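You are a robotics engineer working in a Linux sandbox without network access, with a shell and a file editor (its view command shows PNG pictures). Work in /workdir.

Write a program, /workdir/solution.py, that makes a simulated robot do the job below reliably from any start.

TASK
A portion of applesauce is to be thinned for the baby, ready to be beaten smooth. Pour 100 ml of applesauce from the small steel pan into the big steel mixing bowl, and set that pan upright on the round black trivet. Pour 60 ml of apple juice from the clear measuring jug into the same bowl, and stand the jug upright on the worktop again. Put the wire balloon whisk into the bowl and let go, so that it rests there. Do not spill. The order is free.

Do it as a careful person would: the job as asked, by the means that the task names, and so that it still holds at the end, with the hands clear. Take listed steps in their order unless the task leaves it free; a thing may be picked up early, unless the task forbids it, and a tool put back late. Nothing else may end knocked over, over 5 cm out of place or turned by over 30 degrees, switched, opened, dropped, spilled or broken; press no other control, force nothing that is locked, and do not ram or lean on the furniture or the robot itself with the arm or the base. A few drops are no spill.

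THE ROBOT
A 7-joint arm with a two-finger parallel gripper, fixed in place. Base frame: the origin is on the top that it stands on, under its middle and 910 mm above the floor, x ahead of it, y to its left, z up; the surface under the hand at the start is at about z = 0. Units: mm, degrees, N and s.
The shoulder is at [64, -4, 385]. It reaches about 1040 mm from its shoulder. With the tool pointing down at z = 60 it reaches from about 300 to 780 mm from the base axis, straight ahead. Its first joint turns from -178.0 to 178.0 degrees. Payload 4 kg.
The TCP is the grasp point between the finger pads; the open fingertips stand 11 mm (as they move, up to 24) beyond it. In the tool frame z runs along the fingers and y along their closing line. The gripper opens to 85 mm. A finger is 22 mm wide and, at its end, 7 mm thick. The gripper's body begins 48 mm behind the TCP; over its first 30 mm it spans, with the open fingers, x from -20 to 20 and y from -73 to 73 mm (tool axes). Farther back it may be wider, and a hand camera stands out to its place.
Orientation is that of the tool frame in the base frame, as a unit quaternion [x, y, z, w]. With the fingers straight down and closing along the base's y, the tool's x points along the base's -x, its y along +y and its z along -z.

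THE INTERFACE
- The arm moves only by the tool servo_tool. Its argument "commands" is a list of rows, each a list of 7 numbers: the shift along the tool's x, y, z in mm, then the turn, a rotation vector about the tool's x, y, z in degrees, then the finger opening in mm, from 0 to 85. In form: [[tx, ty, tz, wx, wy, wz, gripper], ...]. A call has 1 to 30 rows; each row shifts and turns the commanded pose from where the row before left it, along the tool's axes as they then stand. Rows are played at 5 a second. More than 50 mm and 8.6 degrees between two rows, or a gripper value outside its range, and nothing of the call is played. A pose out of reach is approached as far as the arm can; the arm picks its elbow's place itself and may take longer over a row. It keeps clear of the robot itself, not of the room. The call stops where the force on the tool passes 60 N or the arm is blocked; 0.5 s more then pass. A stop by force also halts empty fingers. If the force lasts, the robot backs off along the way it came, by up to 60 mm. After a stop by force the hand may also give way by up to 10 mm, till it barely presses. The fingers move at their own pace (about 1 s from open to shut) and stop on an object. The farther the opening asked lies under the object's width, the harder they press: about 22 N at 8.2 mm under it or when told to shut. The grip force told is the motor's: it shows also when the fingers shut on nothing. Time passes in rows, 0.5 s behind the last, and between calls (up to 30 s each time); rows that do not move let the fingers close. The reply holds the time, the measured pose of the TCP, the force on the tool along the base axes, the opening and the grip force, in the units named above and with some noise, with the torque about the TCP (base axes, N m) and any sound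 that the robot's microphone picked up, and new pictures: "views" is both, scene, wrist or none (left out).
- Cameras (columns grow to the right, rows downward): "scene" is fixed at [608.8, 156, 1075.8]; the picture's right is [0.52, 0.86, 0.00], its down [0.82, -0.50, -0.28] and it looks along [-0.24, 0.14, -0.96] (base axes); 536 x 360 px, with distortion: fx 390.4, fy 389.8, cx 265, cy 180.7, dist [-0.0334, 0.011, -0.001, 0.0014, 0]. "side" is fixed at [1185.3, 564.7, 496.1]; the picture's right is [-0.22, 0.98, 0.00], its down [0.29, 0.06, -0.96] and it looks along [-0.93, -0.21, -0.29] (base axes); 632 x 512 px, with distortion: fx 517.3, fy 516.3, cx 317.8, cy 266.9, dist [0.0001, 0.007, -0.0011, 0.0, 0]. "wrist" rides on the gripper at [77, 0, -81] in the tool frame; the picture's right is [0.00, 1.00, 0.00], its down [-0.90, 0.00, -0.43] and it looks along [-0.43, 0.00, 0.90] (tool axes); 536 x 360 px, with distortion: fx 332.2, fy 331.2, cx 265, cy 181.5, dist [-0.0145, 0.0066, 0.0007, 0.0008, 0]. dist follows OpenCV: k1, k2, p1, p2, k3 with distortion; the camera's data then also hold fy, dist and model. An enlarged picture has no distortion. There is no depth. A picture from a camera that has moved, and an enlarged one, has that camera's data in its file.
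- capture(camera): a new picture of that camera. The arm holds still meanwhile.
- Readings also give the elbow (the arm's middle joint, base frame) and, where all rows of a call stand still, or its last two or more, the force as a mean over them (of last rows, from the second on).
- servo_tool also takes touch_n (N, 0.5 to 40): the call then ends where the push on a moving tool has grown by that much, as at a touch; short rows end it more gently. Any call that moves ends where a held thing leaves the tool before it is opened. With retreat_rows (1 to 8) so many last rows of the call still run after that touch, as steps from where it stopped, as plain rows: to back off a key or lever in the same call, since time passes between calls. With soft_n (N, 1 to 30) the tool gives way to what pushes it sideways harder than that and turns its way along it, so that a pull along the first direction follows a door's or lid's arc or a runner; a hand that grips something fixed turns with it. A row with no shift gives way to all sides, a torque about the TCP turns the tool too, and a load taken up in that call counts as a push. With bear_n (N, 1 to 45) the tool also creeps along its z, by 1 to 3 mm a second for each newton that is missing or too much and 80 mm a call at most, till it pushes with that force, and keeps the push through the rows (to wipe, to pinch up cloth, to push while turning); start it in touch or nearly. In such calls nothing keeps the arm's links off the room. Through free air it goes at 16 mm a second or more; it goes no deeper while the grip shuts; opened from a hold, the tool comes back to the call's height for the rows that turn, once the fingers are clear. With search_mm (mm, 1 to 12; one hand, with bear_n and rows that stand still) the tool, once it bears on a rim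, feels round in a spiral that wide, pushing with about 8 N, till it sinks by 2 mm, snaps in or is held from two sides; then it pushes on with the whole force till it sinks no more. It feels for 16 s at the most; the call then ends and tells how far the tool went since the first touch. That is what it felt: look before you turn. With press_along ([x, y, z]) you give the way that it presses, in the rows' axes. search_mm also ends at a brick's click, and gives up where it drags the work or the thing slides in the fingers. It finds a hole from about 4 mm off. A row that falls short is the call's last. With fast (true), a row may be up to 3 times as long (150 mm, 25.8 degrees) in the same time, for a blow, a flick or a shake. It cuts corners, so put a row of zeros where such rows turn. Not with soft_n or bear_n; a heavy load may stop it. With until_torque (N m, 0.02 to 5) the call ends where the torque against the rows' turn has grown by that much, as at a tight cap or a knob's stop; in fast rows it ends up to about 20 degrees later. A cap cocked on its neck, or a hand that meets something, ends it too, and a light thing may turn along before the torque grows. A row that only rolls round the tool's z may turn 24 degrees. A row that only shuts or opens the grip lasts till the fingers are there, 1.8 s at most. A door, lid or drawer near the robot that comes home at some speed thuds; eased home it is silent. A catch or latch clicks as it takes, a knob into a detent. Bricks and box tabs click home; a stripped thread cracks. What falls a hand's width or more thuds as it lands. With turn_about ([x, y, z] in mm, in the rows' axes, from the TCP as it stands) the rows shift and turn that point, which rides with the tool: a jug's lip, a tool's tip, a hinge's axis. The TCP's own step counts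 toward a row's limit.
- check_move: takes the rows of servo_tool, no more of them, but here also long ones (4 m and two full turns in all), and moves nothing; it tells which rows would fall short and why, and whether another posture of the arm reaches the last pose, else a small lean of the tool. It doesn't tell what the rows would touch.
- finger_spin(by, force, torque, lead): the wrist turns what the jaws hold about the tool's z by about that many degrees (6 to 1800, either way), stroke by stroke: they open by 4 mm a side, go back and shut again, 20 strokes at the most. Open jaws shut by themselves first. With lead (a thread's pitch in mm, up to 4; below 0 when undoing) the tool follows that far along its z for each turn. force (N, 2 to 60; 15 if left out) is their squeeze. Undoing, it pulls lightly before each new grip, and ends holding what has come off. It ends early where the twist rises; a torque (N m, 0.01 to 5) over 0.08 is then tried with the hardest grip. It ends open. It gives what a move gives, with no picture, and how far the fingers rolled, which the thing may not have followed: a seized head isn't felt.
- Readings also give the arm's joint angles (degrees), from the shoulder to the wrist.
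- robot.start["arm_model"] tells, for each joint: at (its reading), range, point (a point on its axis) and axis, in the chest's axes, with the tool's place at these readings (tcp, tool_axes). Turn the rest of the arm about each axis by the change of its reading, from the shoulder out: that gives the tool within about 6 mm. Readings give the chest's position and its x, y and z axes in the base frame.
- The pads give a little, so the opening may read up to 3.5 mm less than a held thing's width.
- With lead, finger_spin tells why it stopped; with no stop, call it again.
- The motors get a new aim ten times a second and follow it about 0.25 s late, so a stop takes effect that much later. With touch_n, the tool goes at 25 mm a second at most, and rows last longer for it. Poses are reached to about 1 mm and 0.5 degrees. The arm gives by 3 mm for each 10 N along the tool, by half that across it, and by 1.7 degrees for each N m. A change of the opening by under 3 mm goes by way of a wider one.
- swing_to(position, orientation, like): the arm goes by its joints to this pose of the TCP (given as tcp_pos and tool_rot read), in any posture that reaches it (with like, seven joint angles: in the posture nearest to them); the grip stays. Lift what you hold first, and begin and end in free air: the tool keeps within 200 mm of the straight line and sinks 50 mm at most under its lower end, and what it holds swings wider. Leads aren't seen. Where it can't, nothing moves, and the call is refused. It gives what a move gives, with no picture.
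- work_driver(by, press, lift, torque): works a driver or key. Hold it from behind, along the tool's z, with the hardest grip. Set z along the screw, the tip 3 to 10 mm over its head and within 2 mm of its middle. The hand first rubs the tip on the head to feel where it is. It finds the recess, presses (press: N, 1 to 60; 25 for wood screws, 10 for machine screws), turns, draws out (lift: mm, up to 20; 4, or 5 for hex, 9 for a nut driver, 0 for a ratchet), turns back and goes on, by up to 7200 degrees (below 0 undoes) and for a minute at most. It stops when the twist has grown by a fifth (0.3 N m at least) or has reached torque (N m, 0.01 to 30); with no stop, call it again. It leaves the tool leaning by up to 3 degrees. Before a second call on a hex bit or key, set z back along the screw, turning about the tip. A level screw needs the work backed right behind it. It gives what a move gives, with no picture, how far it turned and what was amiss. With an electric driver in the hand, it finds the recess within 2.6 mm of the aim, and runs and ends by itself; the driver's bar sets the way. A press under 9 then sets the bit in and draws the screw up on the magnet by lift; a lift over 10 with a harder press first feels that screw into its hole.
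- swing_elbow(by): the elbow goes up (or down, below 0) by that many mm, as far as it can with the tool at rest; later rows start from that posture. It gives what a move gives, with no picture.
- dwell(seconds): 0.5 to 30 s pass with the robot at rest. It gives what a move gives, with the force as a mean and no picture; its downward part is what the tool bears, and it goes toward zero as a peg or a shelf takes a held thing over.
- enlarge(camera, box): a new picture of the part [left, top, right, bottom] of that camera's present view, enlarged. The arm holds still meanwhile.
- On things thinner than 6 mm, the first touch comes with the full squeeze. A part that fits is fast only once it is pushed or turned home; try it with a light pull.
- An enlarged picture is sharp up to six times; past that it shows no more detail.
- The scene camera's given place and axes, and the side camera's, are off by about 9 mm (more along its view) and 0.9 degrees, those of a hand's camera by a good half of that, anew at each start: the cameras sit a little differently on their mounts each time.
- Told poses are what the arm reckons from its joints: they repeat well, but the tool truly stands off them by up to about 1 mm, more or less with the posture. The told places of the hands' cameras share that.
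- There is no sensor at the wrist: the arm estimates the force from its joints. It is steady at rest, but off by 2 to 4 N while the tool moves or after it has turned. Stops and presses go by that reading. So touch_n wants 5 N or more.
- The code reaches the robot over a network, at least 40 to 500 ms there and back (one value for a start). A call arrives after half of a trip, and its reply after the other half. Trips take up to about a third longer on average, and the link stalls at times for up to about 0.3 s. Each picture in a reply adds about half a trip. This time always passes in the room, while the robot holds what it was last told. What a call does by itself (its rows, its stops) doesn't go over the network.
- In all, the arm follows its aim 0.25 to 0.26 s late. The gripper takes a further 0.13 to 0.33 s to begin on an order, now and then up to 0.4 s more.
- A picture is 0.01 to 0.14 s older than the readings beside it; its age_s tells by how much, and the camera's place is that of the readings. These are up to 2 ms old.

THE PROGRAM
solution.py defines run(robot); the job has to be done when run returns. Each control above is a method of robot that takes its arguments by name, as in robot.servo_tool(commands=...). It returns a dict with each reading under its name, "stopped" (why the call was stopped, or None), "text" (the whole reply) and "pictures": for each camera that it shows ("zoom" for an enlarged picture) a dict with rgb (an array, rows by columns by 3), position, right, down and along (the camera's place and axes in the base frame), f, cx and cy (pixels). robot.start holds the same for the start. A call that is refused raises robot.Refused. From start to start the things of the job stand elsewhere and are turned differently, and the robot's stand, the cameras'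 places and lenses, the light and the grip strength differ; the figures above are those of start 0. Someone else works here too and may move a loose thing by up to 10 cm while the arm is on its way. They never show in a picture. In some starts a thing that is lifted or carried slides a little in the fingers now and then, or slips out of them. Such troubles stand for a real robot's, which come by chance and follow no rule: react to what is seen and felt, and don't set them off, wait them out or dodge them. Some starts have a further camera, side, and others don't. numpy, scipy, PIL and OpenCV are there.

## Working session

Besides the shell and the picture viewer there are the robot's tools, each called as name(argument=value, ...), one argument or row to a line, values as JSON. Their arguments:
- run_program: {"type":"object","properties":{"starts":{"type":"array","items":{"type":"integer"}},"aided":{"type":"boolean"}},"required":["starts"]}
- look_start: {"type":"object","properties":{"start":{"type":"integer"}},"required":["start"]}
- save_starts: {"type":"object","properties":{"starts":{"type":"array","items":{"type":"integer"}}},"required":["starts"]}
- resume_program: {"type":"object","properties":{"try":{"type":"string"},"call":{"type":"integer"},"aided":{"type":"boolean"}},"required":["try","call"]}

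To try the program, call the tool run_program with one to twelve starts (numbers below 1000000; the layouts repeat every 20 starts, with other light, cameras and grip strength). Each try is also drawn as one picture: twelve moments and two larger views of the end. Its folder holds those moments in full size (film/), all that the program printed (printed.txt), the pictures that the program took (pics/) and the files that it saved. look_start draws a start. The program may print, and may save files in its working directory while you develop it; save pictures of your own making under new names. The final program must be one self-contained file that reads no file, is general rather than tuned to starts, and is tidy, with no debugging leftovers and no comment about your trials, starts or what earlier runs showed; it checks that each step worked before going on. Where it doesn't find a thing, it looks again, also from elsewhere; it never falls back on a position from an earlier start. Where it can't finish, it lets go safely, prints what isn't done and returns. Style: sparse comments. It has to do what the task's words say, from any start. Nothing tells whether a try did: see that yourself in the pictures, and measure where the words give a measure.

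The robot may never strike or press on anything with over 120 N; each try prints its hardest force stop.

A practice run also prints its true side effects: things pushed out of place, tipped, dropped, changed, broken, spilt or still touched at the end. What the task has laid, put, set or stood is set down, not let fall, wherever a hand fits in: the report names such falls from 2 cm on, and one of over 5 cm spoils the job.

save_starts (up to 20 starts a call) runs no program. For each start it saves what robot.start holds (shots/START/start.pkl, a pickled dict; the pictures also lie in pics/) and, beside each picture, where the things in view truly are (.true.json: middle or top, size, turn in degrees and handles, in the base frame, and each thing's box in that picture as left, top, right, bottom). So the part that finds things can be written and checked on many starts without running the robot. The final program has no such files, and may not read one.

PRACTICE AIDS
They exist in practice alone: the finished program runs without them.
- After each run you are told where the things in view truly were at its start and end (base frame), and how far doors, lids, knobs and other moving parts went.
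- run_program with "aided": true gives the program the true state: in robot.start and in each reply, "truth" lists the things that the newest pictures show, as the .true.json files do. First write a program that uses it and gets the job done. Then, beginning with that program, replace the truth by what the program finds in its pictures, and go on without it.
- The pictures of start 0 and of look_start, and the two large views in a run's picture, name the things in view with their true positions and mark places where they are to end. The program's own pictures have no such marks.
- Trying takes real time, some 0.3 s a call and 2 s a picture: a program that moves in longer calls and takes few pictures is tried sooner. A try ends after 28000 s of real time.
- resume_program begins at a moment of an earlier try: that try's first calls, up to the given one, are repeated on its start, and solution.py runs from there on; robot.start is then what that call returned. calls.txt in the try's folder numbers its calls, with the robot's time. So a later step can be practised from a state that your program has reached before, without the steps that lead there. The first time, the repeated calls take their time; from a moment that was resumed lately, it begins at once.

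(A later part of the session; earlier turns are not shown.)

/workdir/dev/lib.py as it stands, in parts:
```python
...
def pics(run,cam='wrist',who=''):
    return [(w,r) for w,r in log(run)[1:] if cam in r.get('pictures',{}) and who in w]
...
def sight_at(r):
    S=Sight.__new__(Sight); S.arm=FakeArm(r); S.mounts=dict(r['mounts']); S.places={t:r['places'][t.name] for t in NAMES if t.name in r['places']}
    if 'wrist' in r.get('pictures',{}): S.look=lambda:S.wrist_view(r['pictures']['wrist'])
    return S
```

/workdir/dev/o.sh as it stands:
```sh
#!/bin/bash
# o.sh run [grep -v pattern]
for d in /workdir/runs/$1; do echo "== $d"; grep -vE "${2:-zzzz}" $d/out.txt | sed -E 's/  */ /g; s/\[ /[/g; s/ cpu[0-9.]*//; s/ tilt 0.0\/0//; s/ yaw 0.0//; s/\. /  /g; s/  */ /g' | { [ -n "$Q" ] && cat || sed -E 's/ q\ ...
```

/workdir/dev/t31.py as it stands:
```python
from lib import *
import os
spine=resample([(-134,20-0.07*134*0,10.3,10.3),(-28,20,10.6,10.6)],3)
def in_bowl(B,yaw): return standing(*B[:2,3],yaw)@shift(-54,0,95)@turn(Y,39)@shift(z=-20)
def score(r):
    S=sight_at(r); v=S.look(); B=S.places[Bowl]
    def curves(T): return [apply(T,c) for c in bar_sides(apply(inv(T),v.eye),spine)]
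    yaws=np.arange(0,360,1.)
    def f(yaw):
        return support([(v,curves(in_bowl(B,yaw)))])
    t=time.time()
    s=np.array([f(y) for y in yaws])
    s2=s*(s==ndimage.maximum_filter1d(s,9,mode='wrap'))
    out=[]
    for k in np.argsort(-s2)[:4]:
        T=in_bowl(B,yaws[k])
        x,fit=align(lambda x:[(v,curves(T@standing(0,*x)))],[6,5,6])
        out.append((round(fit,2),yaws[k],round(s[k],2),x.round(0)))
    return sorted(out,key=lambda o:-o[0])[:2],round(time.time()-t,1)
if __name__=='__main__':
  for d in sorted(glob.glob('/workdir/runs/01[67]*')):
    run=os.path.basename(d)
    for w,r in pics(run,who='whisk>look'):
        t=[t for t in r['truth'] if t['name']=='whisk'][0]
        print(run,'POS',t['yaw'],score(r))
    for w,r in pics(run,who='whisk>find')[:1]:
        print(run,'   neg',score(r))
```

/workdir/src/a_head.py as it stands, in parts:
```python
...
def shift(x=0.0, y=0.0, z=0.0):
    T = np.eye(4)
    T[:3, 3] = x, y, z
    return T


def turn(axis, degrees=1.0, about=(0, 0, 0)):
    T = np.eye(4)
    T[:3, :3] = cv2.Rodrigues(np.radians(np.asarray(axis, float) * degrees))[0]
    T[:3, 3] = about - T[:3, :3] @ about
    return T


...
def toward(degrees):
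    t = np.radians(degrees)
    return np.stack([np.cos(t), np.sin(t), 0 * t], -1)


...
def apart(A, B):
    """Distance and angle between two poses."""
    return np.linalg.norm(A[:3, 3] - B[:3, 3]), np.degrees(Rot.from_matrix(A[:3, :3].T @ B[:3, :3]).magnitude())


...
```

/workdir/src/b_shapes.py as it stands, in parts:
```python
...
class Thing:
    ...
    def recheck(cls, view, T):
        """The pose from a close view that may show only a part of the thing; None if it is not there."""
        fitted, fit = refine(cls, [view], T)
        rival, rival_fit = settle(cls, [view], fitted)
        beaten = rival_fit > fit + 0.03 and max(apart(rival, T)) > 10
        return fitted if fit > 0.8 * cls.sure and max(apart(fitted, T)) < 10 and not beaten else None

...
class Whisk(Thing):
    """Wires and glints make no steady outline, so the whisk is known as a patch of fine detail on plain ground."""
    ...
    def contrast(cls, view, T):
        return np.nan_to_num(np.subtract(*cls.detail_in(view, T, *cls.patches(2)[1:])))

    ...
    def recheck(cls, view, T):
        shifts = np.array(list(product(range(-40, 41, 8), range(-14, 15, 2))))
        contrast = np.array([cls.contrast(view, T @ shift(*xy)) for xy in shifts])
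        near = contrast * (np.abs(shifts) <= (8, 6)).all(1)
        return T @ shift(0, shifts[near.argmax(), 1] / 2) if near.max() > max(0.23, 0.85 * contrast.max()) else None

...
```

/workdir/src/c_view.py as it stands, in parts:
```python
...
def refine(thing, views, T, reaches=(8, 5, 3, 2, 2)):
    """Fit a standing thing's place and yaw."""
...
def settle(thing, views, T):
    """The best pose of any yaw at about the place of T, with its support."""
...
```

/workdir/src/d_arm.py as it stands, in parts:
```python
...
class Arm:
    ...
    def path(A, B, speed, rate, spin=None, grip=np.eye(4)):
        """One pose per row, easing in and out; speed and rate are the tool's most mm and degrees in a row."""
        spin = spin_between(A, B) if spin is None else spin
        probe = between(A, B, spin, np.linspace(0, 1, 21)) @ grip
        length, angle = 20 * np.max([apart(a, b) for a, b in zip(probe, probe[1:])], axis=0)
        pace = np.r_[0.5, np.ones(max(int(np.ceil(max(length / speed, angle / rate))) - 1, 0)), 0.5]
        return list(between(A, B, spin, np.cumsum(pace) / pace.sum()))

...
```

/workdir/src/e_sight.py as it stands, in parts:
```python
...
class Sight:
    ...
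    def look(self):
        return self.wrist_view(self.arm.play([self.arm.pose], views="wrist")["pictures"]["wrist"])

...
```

run_program(
  starts=[120,121,124,126,127,131,133,136],
  aided=true,
)

```text
start 120: the program ran to its end; ended at 512 s after 210 calls; force stops 0; side effects: none; picture: runs/021_start120/film.png
truly, at the start (base frame, mm): milk pan middle [447.0, 140.0, 49.0], turned -167.0 degrees; steel mixing bowl middle [310.0, 390.0, 63.0], turned -90.0 degrees; trivet top [130.0, 610.0, 18.0], turned -90.0 degrees; measuring jug middle [368.0, 717.0, 73.0], turned 52.0 degrees; main worktop top [110.0, 114.0, 0.0], turned -90.0 degrees; whisk middle [510.0, 420.0, 27.0], turned -90.0 degrees; trivet middle [130.0, 610.0, 9.0], turned -90.0 degrees; potato masher middle [-76.0, 500.0, 29.0], turned -90.0 degrees
truly, at the end (base frame, mm): milk pan middle [115.0, 539.0, 67.0], turned -100.0 degrees; steel mixing bowl middle [310.0, 390.0, 63.0], turned -90.0 degrees; trivet top [130.0, 610.0, 18.0], turned -90.0 degrees; measuring jug middle [340.0, 593.0, 73.0], turned -36.0 degrees; main worktop top [110.0, 114.0, 0.0], turned -90.0 degrees; whisk middle [337.0, 436.0, 98.0], turned -120.0 degrees; blender rotor middle [157.0, 346.0, 32.0], turned to 0.0 degrees (shut 0.0, open 360.0)
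truly, parts that move: front right burner knob turns from 0 (shut) to 245 (open) degrees: 230 at the start, 230 to 230 on the way, 230 at the end; blender button slides from 0 (shut) to 3 (open) mm: -0 at the start, -0 to -0 on the way, -0 at the end; dial turns from 0 (shut) to 355 (open) degrees: 0 at the start, 0 to 0 on the way, 0 at the end; back right burner knob turns from 0 (shut) to 245 (open) degrees: 0 at the start, 0 to 0 on the way, 0 at the end; blender rotor turns from 0 (shut) to 360 (open) degrees: 0 at the start, 0 to 0 on the way, 0 at the end
applesauce in the bowl: 104 ml (measured)
apple juice in the bowl: 44 ml
apple_juice: the jug needs a fresh grip
apple juice in the bowl: 57 ml
whisk: the whisk is no longer where it was
end 210 512.0

start 121: the program ran to its end; ended at 396 s after 139 calls; force stops 0; side effects: none; picture: runs/021_start121/film.png
truly, at the start (base frame, mm): milk pan middle [428.0, 19.0, 49.0], turned 25.0 degrees; steel mixing bowl middle [310.0, 390.0, 63.0], turned -90.0 degrees; trivet top [130.0, 610.0, 18.0], turned -90.0 degrees; measuring jug middle [410.0, 690.0, 73.0], turned -103.0 degrees; main worktop top [110.0, 114.0, 0.0], turned -90.0 degrees; whisk middle [503.0, 397.0, 27.0], turned -80.0 degrees; blender plug middle [220.0, 53.0, 69.0], turned 180.0 degrees
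truly, at the end (base frame, mm): milk pan middle [114.0, 537.0, 67.0], turned -100.0 degrees; steel mixing bowl middle [310.0, 390.0, 63.0], turned -90.0 degrees; trivet top [130.0, 610.0, 18.0], turned -90.0 degrees; measuring jug middle [388.0, 601.0, 73.0], turned -73.0 degrees; main worktop top [110.0, 114.0, 0.0], turned -90.0 degrees; whisk middle [329.0, 440.0, 98.0], turned -107.0 degrees; blender rotor middle [157.0, 346.0, 32.0], turned to 0.0 degrees (shut 0.0, open 360.0)
truly, parts that move: front right burner knob turns from 0 (shut) to 245 (open) degrees: 230 at the start, 230 to 230 on the way, 230 at the end; blender button slides from 0 (shut) to 3 (open) mm: -0 at the start, -0 to -0 on the way, -0 at the end; back right burner knob turns from 0 (shut) to 245 (open) degrees: 0 at the start, 0 to 0 on the way, 0 at the end; dial turns from 0 (shut) to 355 (open) degrees: 0 at the start, 0 to 0 on the way, 0 at the end; blender rotor turns from 0 (shut) to 360 (open) degrees: 0 at the start, 0 to 0 on the way, 0 at the end
applesauce in the bowl: 102 ml (measured)
apple juice in the bowl: 40 ml
apple juice in the bowl: 56 ml
end 139 396.0

start 124: the program ran to its end; ended at 340 s after 129 calls; force stops 0; side effects: none; picture: runs/021_start124/film.png
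truly, at the start (base frame, mm): milk pan middle [476.0, 50.0, 49.0], turned -94.0 degrees; steel mixing bowl middle [310.0, 390.0, 63.0], turned -90.0 degrees; trivet top [130.0, 610.0, 18.0], turned -90.0 degrees; measuring jug middle [409.0, 678.0, 73.0], turned -91.0 degrees; main worktop top [110.0, 114.0, 0.0], turned -90.0 degrees; whisk middle [510.0, 420.0, 27.0], turned -90.0 degrees; blender plug middle [220.0, 53.0, 69.0], turned 180.0 degrees
truly, at the end (base frame, mm): milk pan middle [115.0, 542.0, 67.0], turned -100.0 degrees; steel mixing bowl middle [310.0, 390.0, 63.0], turned -90.0 degrees; trivet top [130.0, 610.0, 18.0], turned -90.0 degrees; measuring jug middle [372.0, 606.0, 73.0], turned -60.0 degrees; main worktop top [110.0, 114.0, 0.0], turned -90.0 degrees; whisk middle [328.0, 441.0, 98.0], turned -106.0 degrees; blender rotor middle [157.0, 346.0, 32.0], turned to 0.0 degrees (shut 0.0, open 360.0)
truly, parts that move: front right burner knob turns from 0 (shut) to 245 (open) degrees: 230 at the start, 230 to 230 on the way, 230 at the end; back right burner knob turns from 0 (shut) to 245 (open) degrees: 0 at the start, 0 to 0 on the way, 0 at the end; dial turns from 0 (shut) to 355 (open) degrees: 0 at the start, 0 to 0 on the way, 0 at the end; blender button slides from 0 (shut) to 3 (open) mm: -0 at the start, -0 to -0 on the way, -0 at the end; blender rotor turns from 0 (shut) to 360 (open) degrees: 0 at the start, 0 to 0 on the way, 0 at the end
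applesauce in the bowl: 100 ml (measured)
apple juice in the bowl: 45 ml
apple juice in the bowl: 56 ml
apple juice in the bowl: 59 ml
end 129 339.6

start 126: the program ran to its end; ended at 392 s after 158 calls; force stops 0; side effects: none; picture: runs/021_start126/film.png
truly, at the start (base frame, mm): milk pan middle [463.0, 28.0, 49.0], turned -86.0 degrees; steel mixing bowl middle [310.0, 390.0, 63.0], turned -90.0 degrees; trivet top [130.0, 610.0, 18.0], turned -90.0 degrees; measuring jug middle [460.0, 682.0, 73.0], turned 155.0 degrees; main worktop top [110.0, 114.0, 0.0], turned -90.0 degrees; whisk middle [510.0, 420.0, 27.0], turned -90.0 degrees
truly, at the end (base frame, mm): milk pan middle [113.0, 540.0, 67.0], turned -100.0 degrees; steel mixing bowl middle [310.0, 390.0, 63.0], turned -90.0 degrees; trivet top [130.0, 610.0, 18.0], turned -90.0 degrees; measuring jug middle [380.0, 588.0, 73.0], turned -60.0 degrees; main worktop top [110.0, 114.0, 0.0], turned -90.0 degrees; whisk middle [340.0, 435.0, 98.0], turned -120.0 degrees
truly, parts that move: front right burner knob turns from 0 (shut) to 245 (open) degrees: 230 at the start, 230 to 230 on the way, 230 at the end; back right burner knob turns from 0 (shut) to 245 (open) degrees: 0 at the start, 0 to 0 on the way, 0 at the end; blender button slides from 0 (shut) to 3 (open) mm: -0 at the start, -0 to -0 on the way, -0 at the end; blender rotor turns from 0 (shut) to 360 (open) degrees: 0 at the start, 0 to 0 on the way, 0 at the end; dial turns from 0 (shut) to 355 (open) degrees: 0 at the start, 0 to 0 on the way, 0 at the end
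applesauce in the bowl: 99 ml (measured)
apple juice in the bowl: 36 ml
apple juice in the bowl: 55 ml
apple juice in the bowl: 63 ml
whisk: the whisk is no longer where it was
end 158 392.0

start 127: the program ran to its end; ended at 491 s after 194 calls; force stops 0; side effects: none; picture: runs/021_start127/film.png
truly, at the start (base frame, mm): milk pan middle [416.0, 40.0, 49.0], turned 172.0 degrees; steel mixing bowl middle [310.0, 390.0, 63.0], turned -90.0 degrees; trivet top [130.0, 610.0, 18.0], turned -90.0 degrees; measuring jug middle [355.0, 733.0, 73.0], turned 3.0 degrees; main worktop top [110.0, 114.0, 0.0], turned -90.0 degrees; whisk middle [510.0, 420.0, 27.0], turned -90.0 degrees; trivet middle [130.0, 610.0, 9.0], turned -90.0 degrees; potato masher middle [-76.0, 500.0, 29.0], turned -90.0 degrees; hand blender middle [-9.0, 279.0, 30.0], turned 112.0 degrees
truly, at the end (base frame, mm): milk pan middle [115.0, 536.0, 67.0], turned -101.0 degrees; steel mixing bowl middle [310.0, 390.0, 63.0], turned -90.0 degrees; trivet top [130.0, 610.0, 18.0], turned -90.0 degrees; measuring jug middle [332.0, 606.0, 73.0], turned -48.0 degrees; main worktop top [110.0, 114.0, 0.0], turned -90.0 degrees; whisk middle [338.0, 436.0, 98.0], turned -121.0 degrees; blender rotor middle [157.0, 346.0, 32.0], turned to 0.0 degrees (shut 0.0, open 360.0)
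truly, parts that move: front right burner knob turns from 0 (shut) to 245 (open) degrees: 230 at the start, 230 to 230 on the way, 230 at the end; blender rotor turns from 0 (shut) to 360 (open) degrees: 0 at the start, 0 to 0 on the way, 0 at the end; blender button slides from 0 (shut) to 3 (open) mm: -0 at the start, -0 to -0 on the way, -0 at the end; dial turns from 0 (shut) to 355 (open) degrees: 0 at the start, 0 to 0 on the way, 0 at the end; back right burner knob turns from 0 (shut) to 245 (open) degrees: 0 at the start, 0 to 0 on the way, 0 at the end
applesauce in the bowl: 99 ml (measured)
apple_juice: the jug is no longer where it was
apple juice in the bowl: 44 ml
apple juice in the bowl: 55 ml
apple juice in the bowl: 62 ml
whisk: the whisk slipped out of the fingers
end 194 490.6

start 131: the program ran to its end; ended at 327 s after 127 calls; force stops 0; side effects: none; picture: runs/021_start131/film.png
truly, at the start (base frame, mm): milk pan middle [405.0, 39.0, 49.0], turned -60.0 degrees; steel mixing bowl middle [310.0, 390.0, 63.0], turned -90.0 degrees; trivet top [130.0, 610.0, 18.0], turned -90.0 degrees; measuring jug middle [438.0, 726.0, 73.0], turned -130.0 degrees; main worktop top [110.0, 114.0, 0.0], turned -90.0 degrees; whisk middle [536.0, 391.0, 27.0], turned -86.0 degrees; blender plug middle [220.0, 53.0, 69.0], turned 180.0 degrees
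truly, at the end (base frame, mm): milk pan middle [115.0, 539.0, 67.0], turned -100.0 degrees; steel mixing bowl middle [310.0, 390.0, 63.0], turned -90.0 degrees; trivet top [130.0, 610.0, 18.0], turned -90.0 degrees; measuring jug middle [380.0, 604.0, 73.0], turned -60.0 degrees; main worktop top [110.0, 114.0, 0.0], turned -90.0 degrees; whisk middle [348.0, 428.0, 98.0], turned -135.0 degrees; blender rotor middle [157.0, 346.0, 32.0], turned to 0.0 degrees (shut 0.0, open 360.0)
truly, parts that move: blender rotor turns from 0 (shut) to 360 (open) degrees: 0 at the start, 0 to 0 on the way, 0 at the end; front right burner knob turns from 0 (shut) to 245 (open) degrees: 230 at the start, 230 to 230 on the way, 230 at the end; blender button slides from 0 (shut) to 3 (open) mm: -0 at the start, -0 to -0 on the way, -0 at the end; dial turns from 0 (shut) to 355 (open) degrees: 0 at the start, 0 to 0 on the way, 0 at the end; back right burner knob turns from 0 (shut) to 245 (open) degrees: 0 at the start, 0 to 0 on the way, 0 at the end
applesauce in the bowl: 104 ml (measured)
apple juice in the bowl: 43 ml
apple juice in the bowl: 56 ml
end 127 327.1

start 133: the program ran to its end; ended at 394 s after 138 calls; force stops 0; side effects: none; picture: runs/021_start133/film.png
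truly, at the start (base frame, mm): milk pan middle [442.0, 47.0, 49.0], turned -136.0 degrees; steel mixing bowl middle [310.0, 390.0, 63.0], turned -90.0 degrees; trivet top [210.0, 641.0, 18.0], turned -96.0 degrees; measuring jug middle [424.0, 704.0, 73.0], turned -89.0 degrees; main worktop top [110.0, 114.0, 0.0], turned -90.0 degrees; whisk middle [510.0, 420.0, 27.0], turned -90.0 degrees
truly, at the end (base frame, mm): milk pan middle [173.0, 576.0, 67.0], turned -116.0 degrees; steel mixing bowl middle [310.0, 390.0, 63.0], turned -90.0 degrees; trivet top [210.0, 641.0, 18.0], turned -96.0 degrees; measuring jug middle [401.0, 585.0, 73.0], turned -59.0 degrees; main worktop top [110.0, 114.0, 0.0], turned -90.0 degrees; whisk middle [339.0, 436.0, 98.0], turned -121.0 degrees; blender rotor middle [157.0, 346.0, 32.0], turned to 0.0 degrees (shut 0.0, open 360.0)
truly, parts that move: front right burner knob turns from 0 (shut) to 245 (open) degrees: 230 at the start, 230 to 230 on the way, 230 at the end; blender rotor turns from 0 (shut) to 360 (open) degrees: 0 at the start, 0 to 0 on the way, 0 at the end; back right burner knob turns from 0 (shut) to 245 (open) degrees: 0 at the start, 0 to 0 on the way, 0 at the end; dial turns from 0 (shut) to 355 (open) degrees: 0 at the start, 0 to 0 on the way, 0 at the end; blender button slides from 0 (shut) to 3 (open) mm: -0 at the start, -0 to -0 on the way, -0 at the end
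applesauce in the bowl: 101 ml (measured)
apple juice in the bowl: 42 ml
apple juice in the bowl: 59 ml
end 138 393.5

start 136: the program ran to its end; ended at 500 s after 183 calls; force stops 0; side effects: none; picture: runs/021_start136/film.png
truly, at the start (base frame, mm): milk pan middle [422.0, 104.0, 49.0], turned -180.0 degrees; steel mixing bowl middle [310.0, 440.0, 63.0], turned -90.0 degrees; trivet top [130.0, 660.0, 18.0], turned -90.0 degrees; measuring jug middle [433.0, 741.0, 73.0], turned -111.0 degrees; whisk middle [510.0, 470.0, 27.0], turned -90.0 degrees; hand blender middle [-9.0, 329.0, 30.0], turned 112.0 degrees; blender button middle [-130.0, 281.0, 58.0], slid to -0.0 (shut 0.0, open 3.0); potato masher middle [-76.0, 550.0, 29.0], turned -90.0 degrees
truly, at the end (base frame, mm): milk pan middle [115.0, 586.0, 67.0], turned -100.0 degrees; steel mixing bowl middle [310.0, 440.0, 63.0], turned -90.0 degrees; trivet top [130.0, 660.0, 18.0], turned -90.0 degrees; measuring jug middle [385.0, 637.0, 73.0], turned -59.0 degrees; main worktop top [110.0, 164.0, 0.0], turned -90.0 degrees; whisk middle [343.0, 483.0, 98.0], turned -121.0 degrees; blender rotor middle [158.0, 396.0, 32.0], turned to 0.0 degrees (shut 0.0, open 360.0)
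truly, parts that move: blender button slides from 0 (shut) to 3 (open) mm: -0 at the start, -0 to -0 on the way, -0 at the end; front right burner knob turns from 0 (shut) to 245 (open) degrees: 230 at the start, 230 to 230 on the way, 230 at the end; blender rotor turns from 0 (shut) to 360 (open) degrees: 0 at the start, 0 to 0 on the way, 0 at the end; dial turns from 0 (shut) to 355 (open) degrees: 0 at the start, 0 to 0 on the way, 0 at the end; back right burner knob turns from 0 (shut) to 245 (open) degrees: 0 at the start, 0 to 0 on the way, 0 at the end
applesauce in the bowl: 100 ml (measured)
apple_juice: the jug needs a fresh grip
apple juice in the bowl: 36 ml
apple juice in the bowl: 53 ml
apple juice in the bowl: 58 ml
end 183 500.0
```

```bash
cd /workdir; sh dev/o.sh '021_start*' | grep -E '==|measure_juice|whisk_rests|!!|: the|fit_held.*gap (19|2)|stopp|Traceback' | grep -vE 'fit_held \[\]' | cut -c1-150 | head -190
```

```text
== /workdir/runs/021_start120
 !! #79 t202 measuring jug moved [368 717 73.] 52.0 -> [370 720 73.] 48.0 tilt 0
 #82 t212 ake_jug><genexpr>>turn_jug>set_down>move: stopped in row 5: the force on the tool changed by as much as was asked; the commanded pose now li
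 #83 t213 ake_jug><genexpr>>turn_jug>set_down>move: stopped in row 4: the force on the tool changed by as much as was asked; the commanded pose now li
 #84 t215 ake_jug><genexpr>>turn_jug>set_down>move: stopped in row 4: the force on the tool changed by as much as was asked; the commanded pose now li
 !! #85 t216 measuring jug moved [333 613 76.] -77.0 -> [330 611 73.] -81.0 tilt 0
 #101 t254 fit_held [-0.5] err [-1.1 -0 0.1] yaw -0.2 tilt 4.4/4 gap 21.6
 #104 t261 fit_held [-1.3] err [0 -1 0.4] yaw -0.3 tilt 0.4/1 gap 21.6
 #108 t267 fit_held [-0.6] err [0.7 -0.8 0 ] yaw 0.2 tilt 37.5/37 gap 21.6
 #111 t273 fit_held [-2.2] err [-0.7 -1 0.5] yaw -0.0 tilt 51.3/51 gap 21.6
 #111 t273 measure_juice before 149.7 left 149.7 lead -2.50
 #116 t287 fit_held [0.2] err [-0.1 -1 0.4] yaw -0.0 tilt 52.3/52 gap 21.6
 #116 t287 measure_juice before 149.7 left 105.7 lead -2.50
 #118 t292 fit_held [0.3] err [-0.6 -0.7 0.4] yaw -0.7 tilt 0.5/1 gap 21.6
 #120 t297 fit_held [-11.4] err [-0.3 -0 -0.8] yaw -0.0 tilt 2.7/3 gap 21.6
apple_juice: the jug needs a fresh grip
 #144 t352 fit_held [0.8] err [-0.3 -0.1 0.3] yaw 0.4 tilt 0.7/0 gap 21.3
 #147 t359 fit_held [0.] err [-0.6 -0.4 0.1] yaw 0.1 tilt 0.2/0 gap 21.3
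 #151 t364 fit_held [1.9] err [-0.3 -0.8 0.2] yaw 0.5 tilt 39.9/39 gap 21.3
 #154 t370 fit_held [0.4] err [-0.7 -0.6 0.2] yaw 1.0 tilt 51.9/51 gap 21.3
 #154 t370 measure_juice before 149.7 left 106.0 lead -2.53
 #159 t384 fit_held [0.4] err [-0.5 0.4 -0.1] yaw 0.4 tilt 51.9/51 gap 21.3
 #159 t384 measure_juice before 149.7 left 92.5 lead -2.53
 #161 t389 fit_held [1.5] err [-0.4 0.1 0.4] yaw 0.2 tilt 2.8/2 gap 21.6
 #163 t395 fit_held [1.2] err [-1 0.4 -0.6] yaw 0.6 tilt 0.4/1 gap 21.6
 #174 t420 whisk_rests False
 !! #180 t444 whisk moved [510 420 27.] -90.0 -> [510 357 27.] -90.0 tilt 0
whisk: the whisk is no longer where it was
 #186 t454 whisk_rests False
 !! #205 t498 whisk moved [338 439 103.] -121.0 -> [337 436 98.] -120.0 tilt 39
 #210 t512 whisk_rests True
== /workdir/runs/021_start121
 !! #20 t78 lid moved [250 -180 93.] -90.0 -> [50 -400 95.] -90.0 tilt 0
 !! #21 t81 lid moved [50 -400 95.] -90.0 -> [250 -180 93.] -90.0 tilt 0
 !! #21 t81 lid moved [250 -180 93.] -90.0 -> [50 -400 95.] -90.0 tilt 0
 !! #22 t84 lid moved [50 -400 95.] -90.0 -> [250 -180 93.] -90.0 tilt 0
 !! #22 t84 lid moved [250 -180 93.] -90.0 -> [50 -400 95.] -90.0 tilt 0
 !! #23 t85 lid moved [50 -400 95.] -90.0 -> [250 -180 93.] -90.0 tilt 0
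 !! #27 t114 lid moved [250 -180 93.] -90.0 -> [50 -400 95.] -90.0 tilt 0
 !! #28 t117 lid moved [50 -400 95.] -90.0 -> [250 -180 93.] -90.0 tilt 0
 !! #28 t117 lid moved [250 -180 93.] -90.0 -> [50 -400 95.] -90.0 tilt 0
 !! #29 t118 lid moved [50 -400 95.] -90.0 -> [250 -180 93.] -90.0 tilt 0
 !! #29 t118 lid moved [250 -180 93.] -90.0 -> [50 -400 95.] -90.0 tilt 0
 !! #30 t121 lid moved [50 -400 95.] -90.0 -> [250 -180 93.] -90.0 tilt 0
 !! #30 t121 lid moved [250 -180 93.] -90.0 -> [50 -400 95.] -90.0 tilt 0
 !! #31 t122 lid moved [50 -400 95.] -90.0 -> [250 -180 93.] -90.0 tilt 0
 !! #31 t122 lid moved [250 -180 93.] -90.0 -> [50 -400 95.] -90.0 tilt 0
 !! #32 t126 milk pan moved [368 -84 49.] -80.0 -> [367 -80 49.] -80.0 tilt 2
 !! #32 t126 lid moved [50 -400 95.] -90.0 -> [250 -180 93.] -90.0 tilt 0
 !! #32 t126 lid moved [250 -180 93.] -90.0 -> [50 -400 95.] -90.0 tilt 0
 !! #33 t128 lid moved [50 -400 95.] -90.0 -> [250 -180 93.] -90.0 tilt 0
 !! #33 t128 lid moved [250 -180 93.] -90.0 -> [50 -400 95.] -90.0 tilt 0
 !! #34 t130 lid moved [50 -400 95.] -90.0 -> [250 -180 93.] -90.0 tilt 0
 !! #34 t130 lid moved [250 -180 93.] -90.0 -> [50 -400 95.] -90.0 tilt 0
 !! #35 t131 lid moved [50 -400 95.] -90.0 -> [250 -180 93.] -90.0 tilt 0
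 !! #35 t131 lid moved [250 -180 93.] -90.0 -> [50 -400 95.] -90.0 tilt 0
 !! #36 t135 lid moved [50 -400 95.] -90.0 -> [250 -180 93.] -90.0 tilt 0
 !! #60 t186 milk pan moved [115 538 70.] -100.0 -> [114 537 67.] -100.0 tilt 0
 #82 t245 fit_held [-0.] err [0.1 -0 -1 ] yaw 0.7 tilt 0.5/0 gap 21.2
 #85 t254 fit_held [-0.] err [0.3 0.7 -1.4] gap 21.2
 #89 t260 fit_held [-1.7] err [-0.1 -0.1 -3 ] yaw -0.0 tilt 34.5/37 gap 21.2
 #92 t268 fit_held [-1.8] err [-0.2 0.2 0.1] yaw 0.8 tilt 54.6/54 gap 21.2
 #92 t268 measure_juice before 149.7 left 149.7 lead -2.50
 #97 t283 fit_held [0.4] err [0 0.6 -0.6] yaw 0.8 tilt 51.8/52 gap 21.2
 #97 t283 measure_juice before 149.7 left 109.5 lead -2.50
 #102 t299 fit_held [0.4] err [0.1 0.1 0.1] yaw 0.1 tilt 52.1/52 gap 21.2
 #102 t299 measure_juice before 149.7 left 93.2 lead -2.39
 #104 t304 fit_held [0.] err [0.1 0.6 0.3] tilt 0.1/0 gap 21.2
 #106 t310 fit_held [0.] err [0 0.9 0.7] yaw 0.1 tilt 0.4/0 gap 21.2
 #117 t342 whisk_rests False
 !! #134 t382 whisk moved [325 442 106.] -106.0 -> [329 440 98.] -107.0 tilt 40
 #139 t396 whisk_rests True
== /workdir/runs/021_start124
 !! #17 t70 milk pan moved [476 50 49.] -94.0 -> [476 54 49.] -94.0 tilt 2
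 !! #46 t126 milk pan moved [113 539 66.] -100.0 -> [115 542 67.] -100.0 tilt 0
 #67 t178 fit_held [0.] err [-0.7 -0.1 -0.2] yaw -0.2 tilt 0.6/0 gap 21.6
 #70 t186 fit_held [0.] err [-0.8 0.2 -0.2] yaw 0.2 tilt 0.4/0 gap 21.6
 #74 t192 fit_held [1.] err [0.5 -0.5 -0.1] yaw 0.1 tilt 37.5/37 gap 21.6
 #77 t198 fit_held [-0.4] err [-0.7 -0.1 -0.9] yaw -0.1 tilt 51.3/51 gap 21.6
 #77 t198 measure_juice before 151.5 left 151.5 lead -2.50
 #82 t213 fit_held [-0.] err [-0.1 -1 0.3] yaw -0.3 tilt 52.1/52 gap 21.6
 #82 t213 measure_juice before 151.5 left 107.0 lead -2.50
 #87 t228 fit_held [0.6] err [-0.1 -0.7 -0.8] yaw -0.2 tilt 51.9/52 gap 21.6
 #87 t228 measure_juice before 151.5 left 95.7 lead -2.55
 #92 t242 fit_held [0.1] err [-0.4 -0.7 -0.6] yaw 0.1 tilt 52.0/52 gap 21.6
 #92 t242 measure_juice before 151.5 left 92.3 lead -2.43
 #94 t248 fit_held [0.] err [-1.3 0.2 0.3] yaw -0.0 tilt 0.1/0 gap 21.6
 #96 t254 fit_held [0.] err [-0.8 -0.1 0.2] yaw -0.2 tilt 0.2/0 gap 21.6
 #107 t284 whisk_rests False
 !! #124 t330 whisk moved [326 442 107.] -105.0 -> [328 441 98.] -106.0 tilt 39
 #129 t340 whisk_rests True
== /workdir/runs/021_start126
 !! #17 t58 milk pan moved [463 28 49.] -86.0 -> [462 32 49.] -86.0 tilt 2
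 !! #65 t163 measuring jug moved [460 682 73.] 155.0 -> [464 682 73.] 151.0 tilt 1
 !! #69 t172 measuring jug moved [360 608 74.] -139.0 -> [362 606 73.] -138.0 tilt 0
 #85 t213 fit_held [-0.1] err [0.4 -0.2 0.1] yaw -0.0 tilt 1.0/0 gap 21.2
 #88 t222 fit_held [-0.4] err [-0.1 0.7 -0.1] tilt 0.9/1 gap 21.2
 #92 t227 fit_held [-0.3] err [0.5 0.1 -0.5] tilt 37.7/37 gap 21.2
 #95 t233 fit_held [-1.8] err [0.8 -0 -0.3] yaw 0.7 tilt 51.7/51 gap 21.2
 #95 t233 measure_juice before 148.9 left 148.9 lead -2.50
 #100 t247 fit_held [0.9] err [0.5 -0.1 -0.4] yaw 0.1 tilt 51.8/51 gap 21.2
 #100 t247 measure_juice before 148.9 left 112.4 lead -2.50
 #105 t261 fit_held [0.6] err [1 0.5 -0.6] yaw -0.2 tilt 51.9/51 gap 21.2
 #105 t261 measure_juice before 148.9 left 93.8 lead -2.30
 #110 t276 fit_held [-0.5] err [0.6 0.3 -0.2] yaw 0.1 tilt 51.8/51 gap 21.2
 #110 t276 measure_juice before 148.9 left 86.3 lead -2.15
 #112 t281 fit_held [0.] err [0.4 0.7 0.2] yaw 0.1 tilt 0.1/0 gap 21.2
 #114 t286 fit_held [0.4] err [0.8 0.2 0.7] yaw -0.3 tilt 0.4/1 gap 21.2
 #125 t314 whisk_rests False
 !! #129 t326 whisk moved [510 420 27.] -90.0 -> [513 440 27.] -90.0 tilt 0
 !! #130 t327 whisk moved [513 440 27.] -90.0 -> [521 502 27.] -90.0 tilt 0
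whisk: the whisk is no longer where it was
 #134 t337 whisk_rests False
 !! #153 t379 whisk moved [340 435 106.] -120.0 -> [340 435 98.] -120.0 tilt 39
 #158 t392 whisk_rests True
== /workdir/runs/021_start127
 !! #33 t120 milk pan moved [517 -43 49.] -68.0 -> [515 -39 49.] -68.0 tilt 2
apple_juice: the jug is no longer where it was
 #115 t303 fit_held [0.1] err [1.2 0.7 -0.2] yaw -0.5 tilt 2.4/0 gap 21.3
 #118 t310 fit_held [0.1] err [0 1.1 0.2] yaw -0.1 tilt 0.3/2 gap 21.3
 #122 t316 fit_held [0.7] err [0.7 -0.4 -1.8] yaw -0.1 tilt 35.2/35 gap 21.3
 #125 t323 fit_held [-1.2] err [0.7 -0.5 -1.1] yaw 0.2 tilt 50.6/51 gap 21.7
 #125 t323 measure_juice before 153.2 left 153.2 lead -2.50
 #130 t337 fit_held [0.3] err [0.4 0.3 -0.7] yaw 0.1 tilt 52.2/52 gap 21.7
 #130 t337 measure_juice before 153.2 left 108.8 lead -2.50
 #135 t351 fit_held [0.8] err [0.5 0.2 -1 ] yaw 0.2 tilt 51.2/51 gap 21.7
 #135 t351 measure_juice before 153.2 left 98.4 lead -2.54
 #140 t366 fit_held [-0.5] err [1 -0.1 -1 ] yaw 0.2 tilt 51.8/52 gap 21.7
 #140 t366 measure_juice before 153.2 left 91.2 lead -2.39
 #142 t371 fit_held [1.2] err [0.7 0 -0.6] yaw -0.2 tilt 0.8/0 gap 21.7
 #144 t377 fit_held [-0.1] err [0.9 0.6 -1.5] yaw 0.2 tilt 10.2/10 gap 21.7
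 #155 t404 whisk_rests False
whisk: the whisk slipped out of the fingers
 #172 t441 whisk_rests False
 !! #189 t477 whisk moved [340 438 107.] -121.0 -> [338 436 98.] -121.0 tilt 39
 #194 t491 whisk_rests True
== /workdir/runs/021_start131
 !! #17 t61 milk pan moved [405 39 49.] -60.0 -> [402 43 49.] -60.0 tilt 2
 #67 t169 fit_held [-0.] err [0.7 0 0.1] yaw 0.3 tilt 0.2/0 gap 21.3
 #70 t178 fit_held [-0.7] err [0.2 0.2 -0.5] yaw 0.2 tilt 0.3/0 gap 21.3
 #74 t184 fit_held [-0.4] err [1.2 -0.3 0.3] yaw -0.5 tilt 37.9/37 gap 21.3
 #77 t190 fit_held [-1.7] err [0.6 0.6 -0.4] tilt 51.2/51 gap 21.3
 #77 t190 measure_juice before 151.2 left 151.2 lead -2.50
 #82 t204 fit_held [0.1] err [0.9 0.3 -0.2] yaw -0.9 tilt 51.9/51 gap 21.3
 #82 t204 measure_juice before 151.2 left 108.1 lead -2.50
 #87 t219 fit_held [0.3] err [1 0 -0.9] tilt 51.7/51 gap 21.3
 #87 t219 measure_juice before 151.2 left 95.0 lead -2.50
 #89 t224 fit_held [0.] err [0.3 0.7 -0.1] yaw -0.2 tilt 0.3/0 gap 21.3
 #91 t229 fit_held [0.1] err [0.2 0.8 0.5] yaw 0.3 tilt 0.5/1 gap 21.3
 #102 t258 whisk_rests False
 !! #122 t313 whisk moved [350 428 107.] -136.0 -> [348 428 98.] -135.0 tilt 39
 #127 t327 whisk_rests True
== /workdir/runs/021_start133
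 !! #26 t116 lid moved [250 -180 93.] -90.0 -> [50 -400 95.] -90.0 tilt 0
 !! #27 t119 lid moved [50 -400 95.] -90.0 -> [250 -180 93.] -90.0 tilt 0
 !! #31 t128 milk pan moved [476 25 49.] -106.0 -> [477 30 49.] -106.0 tilt 2
 #81 t245 fit_held [0.] err [0.5 -0.3 0.3] yaw -0.6 gap 21.3
 #84 t254 fit_held [0.] err [0.2 0.8 -0.1] yaw -0.6 tilt 0.3/0 gap 21.3
 #88 t260 fit_held [1.] err [0.5 0.4 -0.6] tilt 37.3/36 gap 21.3
 #91 t267 fit_held [-0.3] err [0.1 -0.8 -0.7] yaw -0.2 tilt 51.6/51 gap 21.3
 #91 t267 measure_juice before 151.0 left 151.0 lead -2.50
 #96 t282 fit_held [0.2] err [0.2 0.1 -1.2] yaw -0.0 tilt 51.6/51 gap 21.3
 #96 t282 measure_juice before 151.0 left 108.8 lead -2.50
 #101 t298 fit_held [-0.] err [1 -0.8 -0.8] yaw 0.2 tilt 51.8/51 gap 21.3
 #101 t298 measure_juice before 151.0 left 91.6 lead -2.47
 #103 t303 fit_held [0.2] err [-0.3 1 1 ] yaw -0.6 tilt 0.3/1 gap 21.3
 #105 t309 fit_held [0.] err [1.1 0.7 1.4] yaw -0.4 tilt 0.5/1 gap 21.3
 #116 t339 whisk_rests False
 !! #133 t379 whisk moved [339 438 107.] -120.0 -> [339 436 98.] -121.0 tilt 39
 #138 t394 whisk_rests True
== /workdir/runs/021_start136
 !! #61 t185 milk pan moved [115 586 70.] -100.0 -> [115 586 67.] -100.0 tilt 0
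 #83 t243 fit_held [-8.] err [0.5 0.7 9.6] yaw 0.5 tilt 8.3/7 gap 21.7
 #86 t252 fit_held [-0.] err [-0.3 -0 0.3] tilt 0.3/1 gap 21.7
 #90 t258 fit_held [-0.1] err [0.4 -1 0 ] tilt 36.3/35 gap 21.7
 #93 t265 fit_held [-1.4] err [0.6 -0.4 0 ] yaw 0.2 tilt 51.5/51 gap 21.7
 #93 t265 measure_juice before 149.7 left 149.7 lead -2.50
 #95 t271 fit_held [0.] err [0.4 -0.4 -0.4] yaw 0.1 tilt 0.1/0 gap 21.7
 #97 t276 fit_held [-13.8] err [-0.9 -0.1 -1.5] yaw 0.9 tilt 0.6/0 gap 21.7
apple_juice: the jug needs a fresh grip
 #121 t339 fit_held [0.] err [0.5 -0.1 -0.4] yaw -0.3 tilt 0.5/0 gap 21.7
 #124 t347 fit_held [0.1] err [0.4 0.9 -0.7] tilt 0.4/0 gap 21.7
 #128 t353 fit_held [1.5] err [1.7 0.5 0.6] yaw -0.1 tilt 37.0/36 gap 21.7
 #131 t360 fit_held [0.7] err [-0.2 0.8 1 ] yaw -0.3 tilt 52.2/51 gap 21.7
 #131 t360 measure_juice before 149.7 left 153.2 lead -2.50
 #136 t374 fit_held [0.9] err [1 0.4 0.7] yaw -0.1 tilt 51.3/51 gap 21.7
 #136 t374 measure_juice before 149.7 left 114.0 lead -2.50
 #141 t390 fit_held [1.] err [-0.6 0.7 1 ] yaw -0.4 tilt 52.0/51 gap 21.7
 #141 t390 measure_juice before 149.7 left 96.4 lead -2.30
 #146 t405 fit_held [-0.2] err [0.2 1.1 0.3] yaw 0.1 tilt 52.1/51 gap 21.7
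```

```bash
cd /workdir; sh dev/o.sh '021_start127' lid | sed -n '18,80p' | cut -c1-150; cd dev; cat > t34.py <<'E'
from t31 import *
for d in sorted(glob.glob('/workdir/runs/021*')):
    run=os.path.basename(d); out=[]
    for w,r in pics(run,who='whisk_rests>find'):
        S=sight_at(r); v=S.look(); B=S.places[Bowl]
        out.append(round(float(max(Whisk.contrast(v,in_bowl(B,y)@shift(y=a)) for a in (0,-12,12,-24,24) for y in range(0,360,3))),2))
    print(run,out)
E
python3 t34.py
```

```text
 #41 t134 watch mixing bowl 0.0 err [1.8 -0.4 0 ]
 #43 t138 fit_held [] err [0.9 -0.8 -1.3] yaw 0.4 tilt 30.3/30 gap 24.8
 #49 t152 watch mixing bowl 0.0 err [1.8 -0.4 0 ]
 #51 t154 sauce_in_bowl 99.09261193481761
applesauce in the bowl: 99 ml (measured)
 #52 t155 fit_held [] err [-0.6 0.2 -4.1] yaw 0.7 tilt 0.7/0 gap 24.8
 #55 t161 fit_held [] err [-0.3 2.5 -4.3] yaw 0.2 tilt 0.9/1 gap 24.8
 #57 t162 watch trivet 0.0 err [1.6 -0.1 0 ]
 #59 t166 fit_held [] err [-0.2 0.4 -2.6] yaw 0.3 tilt 1.4/2 gap 24.8
 #63 t177 let_go
 #66 t187 find pan err [-0 -1.6 -0 ] yaw 0.1
 #68 t191 watch trivet 0.0 err [1.6 -0.1 0 ]
 #70 t194 find mixing bowl err [1.7 -0.2 0 ]
 #74 t206 find jug err [1.3 -0.6 0 ] yaw 0.4
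 #77 t213 recheck jug err [1.6 -1.3 0 ] yaw 1.2
 #79 t216 recheck jug err [1.3 -1.3 0 ] yaw 1.2
 #81 t221 take jug pitch 70 err [1.3 -1.3 -0 ] yaw 1.2 gap 5.6 F 20.4
 #87 t235 let_go
 #92 t251 find jug err [1.2 -3.2 0 ] yaw 0.6
 #95 t262 recheck jug err [0.4 -0.5 0 ] yaw -1.0
apple_juice: the jug is no longer where it was
 #102 t276 find mixing bowl err [1.8 -0.3 0 ]
 #106 t287 find jug err [1.2 -0.6 0 ] yaw -0.4
 #109 t292 recheck jug err [0.2 1.6 0 ] yaw -1.4
 #111 t296 recheck jug err [0.4 2.3 0 ] yaw -1.4
 #113 t301 take jug pitch 72 err [0.4 2.3 0 ] yaw -0.4 gap 21.3 F 21.7
 #115 t303 fit_held [0.1] err [1.2 0.7 -0.2] yaw -0.5 tilt 2.4/0 gap 21.3
 #117 t310 bring_to_bowl -40
 #118 t310 fit_held [0.1] err [0 1.1 0.2] yaw -0.1 tilt 0.3/2 gap 21.3
 #120 t312 watch mixing bowl 0.0 err [1.8 -0.3 0 ]
 #122 t316 fit_held [0.7] err [0.7 -0.4 -1.8] yaw -0.1 tilt 35.2/35 gap 21.3
 #125 t323 fit_held [-1.2] err [0.7 -0.5 -1.1] yaw 0.2 tilt 50.6/51 gap 21.7
 #125 t323 measure_juice before 153.2 left 153.2 lead -2.50
 #130 t337 fit_held [0.3] err [0.4 0.3 -0.7] yaw 0.1 tilt 52.2/52 gap 21.7
 #130 t337 measure_juice before 153.2 left 108.8 lead -2.50
apple juice in the bowl: 44 ml
 #135 t351 fit_held [0.8] err [0.5 0.2 -1 ] yaw 0.2 tilt 51.2/51 gap 21.7
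 #135 t351 measure_juice before 153.2 left 98.4 lead -2.54
apple juice in the bowl: 55 ml
 #140 t366 fit_held [-0.5] err [1 -0.1 -1 ] yaw 0.2 tilt 51.8/52 gap 21.7
 #140 t366 measure_juice before 153.2 left 91.2 lead -2.39
apple juice in the bowl: 62 ml
 #142 t371 fit_held [1.2] err [0.7 0 -0.6] yaw -0.2 tilt 0.8/0 gap 21.7
 #144 t377 fit_held [-0.1] err [0.9 0.6 -1.5] yaw 0.2 tilt 10.2/10 gap 21.7
 #148 t386 let_go
 #153 t399 find jug err [1 0.3 0 ] yaw 1.3
 #155 t404 find mixing bowl err [1.8 -0.4 0 ]
 #155 t404 whisk_rests False
 #157 t410 find whisk err [0 -5.9 -0 ] yaw -2.0
 #160 t417 recheck whisk err [0 -5.9 -0 ] yaw -2.0
 #162 t420 recheck whisk err [0 -5.9 -0 ] yaw -2.0
 #164 t425 take whisk pitch 78 err [0 -5.9 -0 ] yaw 1.0 gap 19.9 F 21.5
whisk: the whisk slipped out of the fingers
 #172 t441 find mixing bowl err [1.7 -0.4 0 ]
 #172 t441 whisk_rests False
 #174 t447 find whisk err [-2 -6.9 0 ] yaw -1.0
 #177 t455 recheck whisk err [-1 -7 0.] yaw -1.0
 #179 t457 recheck whisk err [-1 -7 0.] yaw -1.0
 #181 t462 take whisk pitch 90 err [-1 -7 0.] gap 19.9 F 21.4
 #186 t470 watch mixing bowl 0.0 err [1.7 -0.4 0 ]
 !! #189 t477 whisk moved [340 438 107.] -121.0 -> [338 436 98.] -121.0 tilt 39
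 #191 t482 let_go
 #194 t491 find mixing bowl err [1.9 -0.3 0 ]
021_start120 [-0.01, -0.0, 0.46]
021_start121 [-0.03, 0.35]
021_start124 [-0.02, 0.39]
021_start126 [-0.04, -0.02, 0.39]
021_start127 [0.01, 0.01, 0.42]
021_start131 [-0.02, 0.46]
021_start133 [-0.01, 0.45]
021_start136 [-0.01, 0.35]
```

View /workdir/runs/021_start127/film.png

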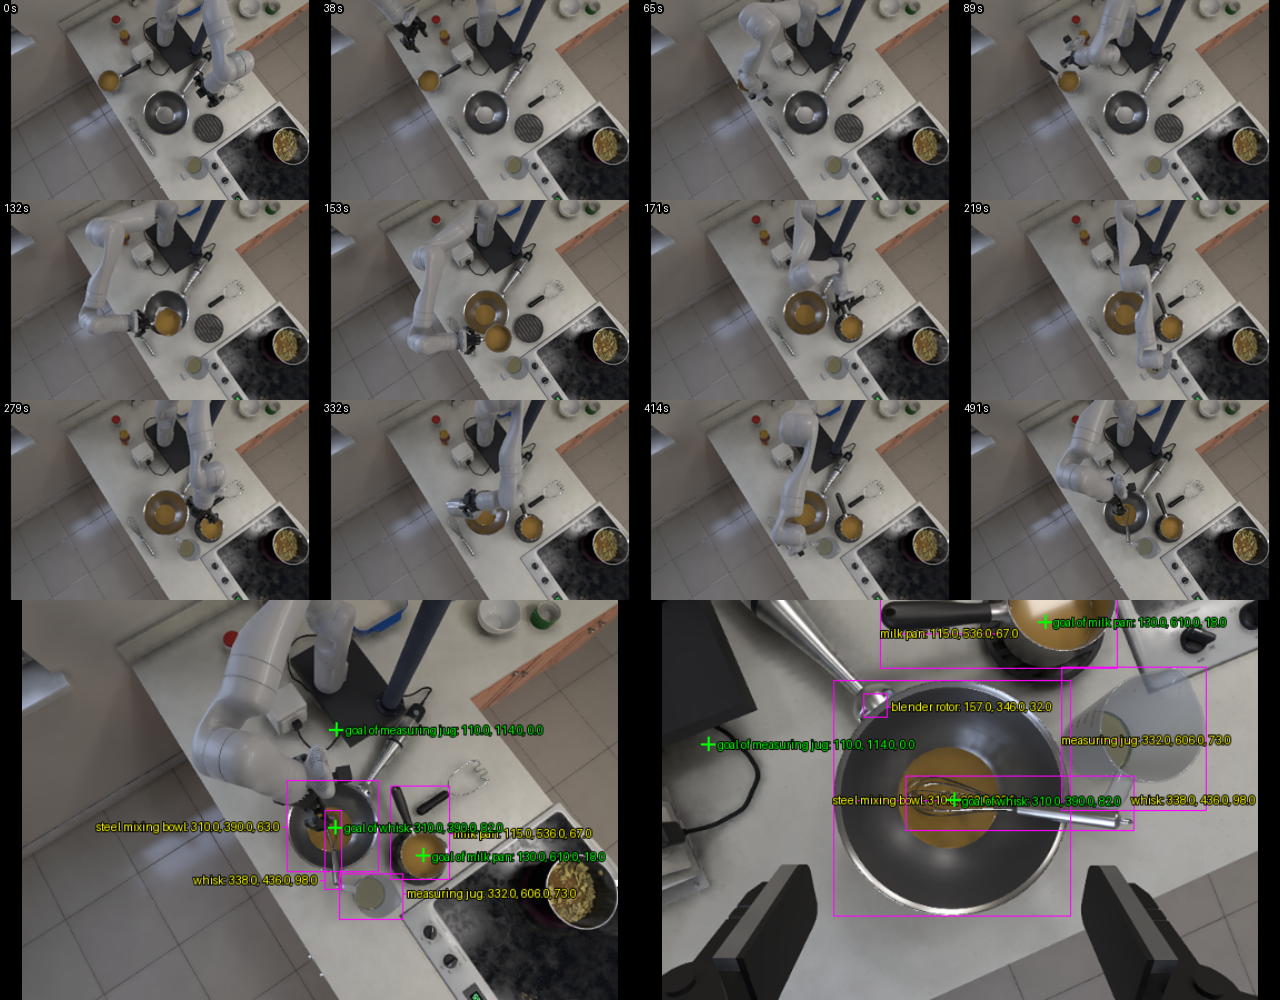

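```bash
cd /workdir/dev; cat > t35.py <<'E'
from t31 import *
for d in sorted(glob.glob('/workdir/runs/021*')+glob.glob('/workdir/runs/017*')):
    run=os.path.basename(d); out=[]
    for w,r in pics(run,who='recheck'):
        th=Jug if 'jug' in w else Pan if 'pan' in w else None
        if not th: continue
        S=sight_at(r); v=S.look(); T=S.places[th]
        fitted,fit=refine(th,[v],T); rival,rf=settle(th,[v],fitted)
        ok=th.recheck(v,T) is not None
        out.append(f"{th.name[0]}{fit:.2f}/{max(apart(fitted,T)):.0f}"+('' if ok else f'[BAD rival {rf:.2f} {np.round(apart(rival,T))}]'))
    print(run,*out)
E
python3 t35.py
```

```text
017_start102 p0.78/1 p0.84/0 j0.82/1 j0.75/0 j0.58/1 j0.59/0
017_start103 p0.88/2 p0.92/0 j0.77/0 j0.82/0 j0.79/1 j0.68/2
017_start105 p0.89/1 p0.86/0 j0.74/2 j0.73/1 j0.66/2 j0.70/0
017_start108 p0.86/1 p0.77/2 p0.86/2 p0.92/0 j0.77/1 j0.79/0 j0.54/2 j0.62/0
017_start109 p0.88/1 p0.77/1 p0.84/1 p0.90/0 j0.80/4 j0.77/1 j0.70/1 j0.67/0
017_start110 p0.83/2 p0.90/0 j0.77/1 j0.75/0 j0.63/1 j0.54/0
017_start112 p0.85/2 p0.86/1 j0.74/2 j0.75/0 j0.73/1 j0.68/0
017_start114 p0.89/1 p0.90/1 j0.84/1 j0.75/1 j0.68/1 j0.68/0
017_start115 p0.83/1 p0.83/0 j0.86/1 j0.85/1 j0.68/0 j0.66/0
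017_start117 p0.85/2 p0.91/0 j0.81/1 j0.78/0 j0.82/1 j0.79/0
017_start118 p0.85/1 p0.89/0 j0.84/1 j0.84/0 j0.75/0 j0.68/0
017_start119 p0.86/0 p0.84/0 j0.77/1 j0.86/1 j0.65/1 j0.64/0
021_start120 p0.94/1 p0.91/0 p0.84/1 p0.87/0 j0.77/1 j0.78/1 j0.66/2 j0.68/0 j0.64/2 j0.66/1
021_start121 p0.87/1 p0.78/0 p0.95/1 p0.89/1 j0.76/0 j0.74/0
021_start124 p0.79/2 p0.90/0 j0.68/1 j0.72/0
021_start126 p0.83/1 p0.89/0 j0.93/1 j0.92/1 j0.68/1 j0.80/2
021_start127 p0.83/1 p0.80/2 p0.85/2 p0.89/1 j0.70/1 j0.73/0 j0.51/3 j0.44/2[BAD rival 0.44 [1. 0.]] j0.54/2 j0.54/1
021_start131 p0.93/1 p0.92/0 j0.78/0 j0.74/0
021_start133 p0.94/2 p0.79/1 p0.82/3 p0.91/0 j0.81/1 j0.82/0
021_start136 p0.84/2 p0.79/0 p0.89/1 p0.89/0 j0.74/0 j0.68/0 j0.70/0 j0.63/1
```

```bash
cd /workdir/dev; cat > t36.py <<'E'
from t31 import *
rng=np.random.default_rng(0); res={Jug:[],Pan:[]}
for d in sorted(glob.glob('/workdir/runs/021*')):
    run=os.path.basename(d)
    for w,r in pics(run,who='recheck'):
        th=Jug if 'jug' in w else Pan if 'pan' in w else None
        if not th: continue
        S=sight_at(r); v=S.look(); T0=S.places[th]
        for k in range(8):
            dist=rng.uniform(15,100); T=shift(*dist*toward(rng.uniform(0,360)))@T0@turn(Z,rng.uniform(-10,10))
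            fitted,fit=refine(th,[v],T)
            if max(apart(fitted,T))<10: res[th].append((fit,dist))
for th,x in res.items():
    x=np.array(sorted(x)); print(th.name,len(x),x[-12:].T)
E
python3 t36.py
```

```text
jug 212 [[ 0.17  0.18  0.18  0.19  0.21  0.21  0.22  0.22  0.24  0.24  0.26  0.27]
 [92.27 25.36 80.85 18.91 65.62 16.2  22.9  21.27 21.14 22.12 17.92 15.85]]
pan 182 [[ 0.25  0.26  0.26  0.26  0.28  0.28  0.3   0.31  0.38  0.38  0.4   0.48]
 [21.31 19.21 29.57 15.16 51.38 43.61 17.04 17.08 25.83 22.25 88.41 16.03]]
```

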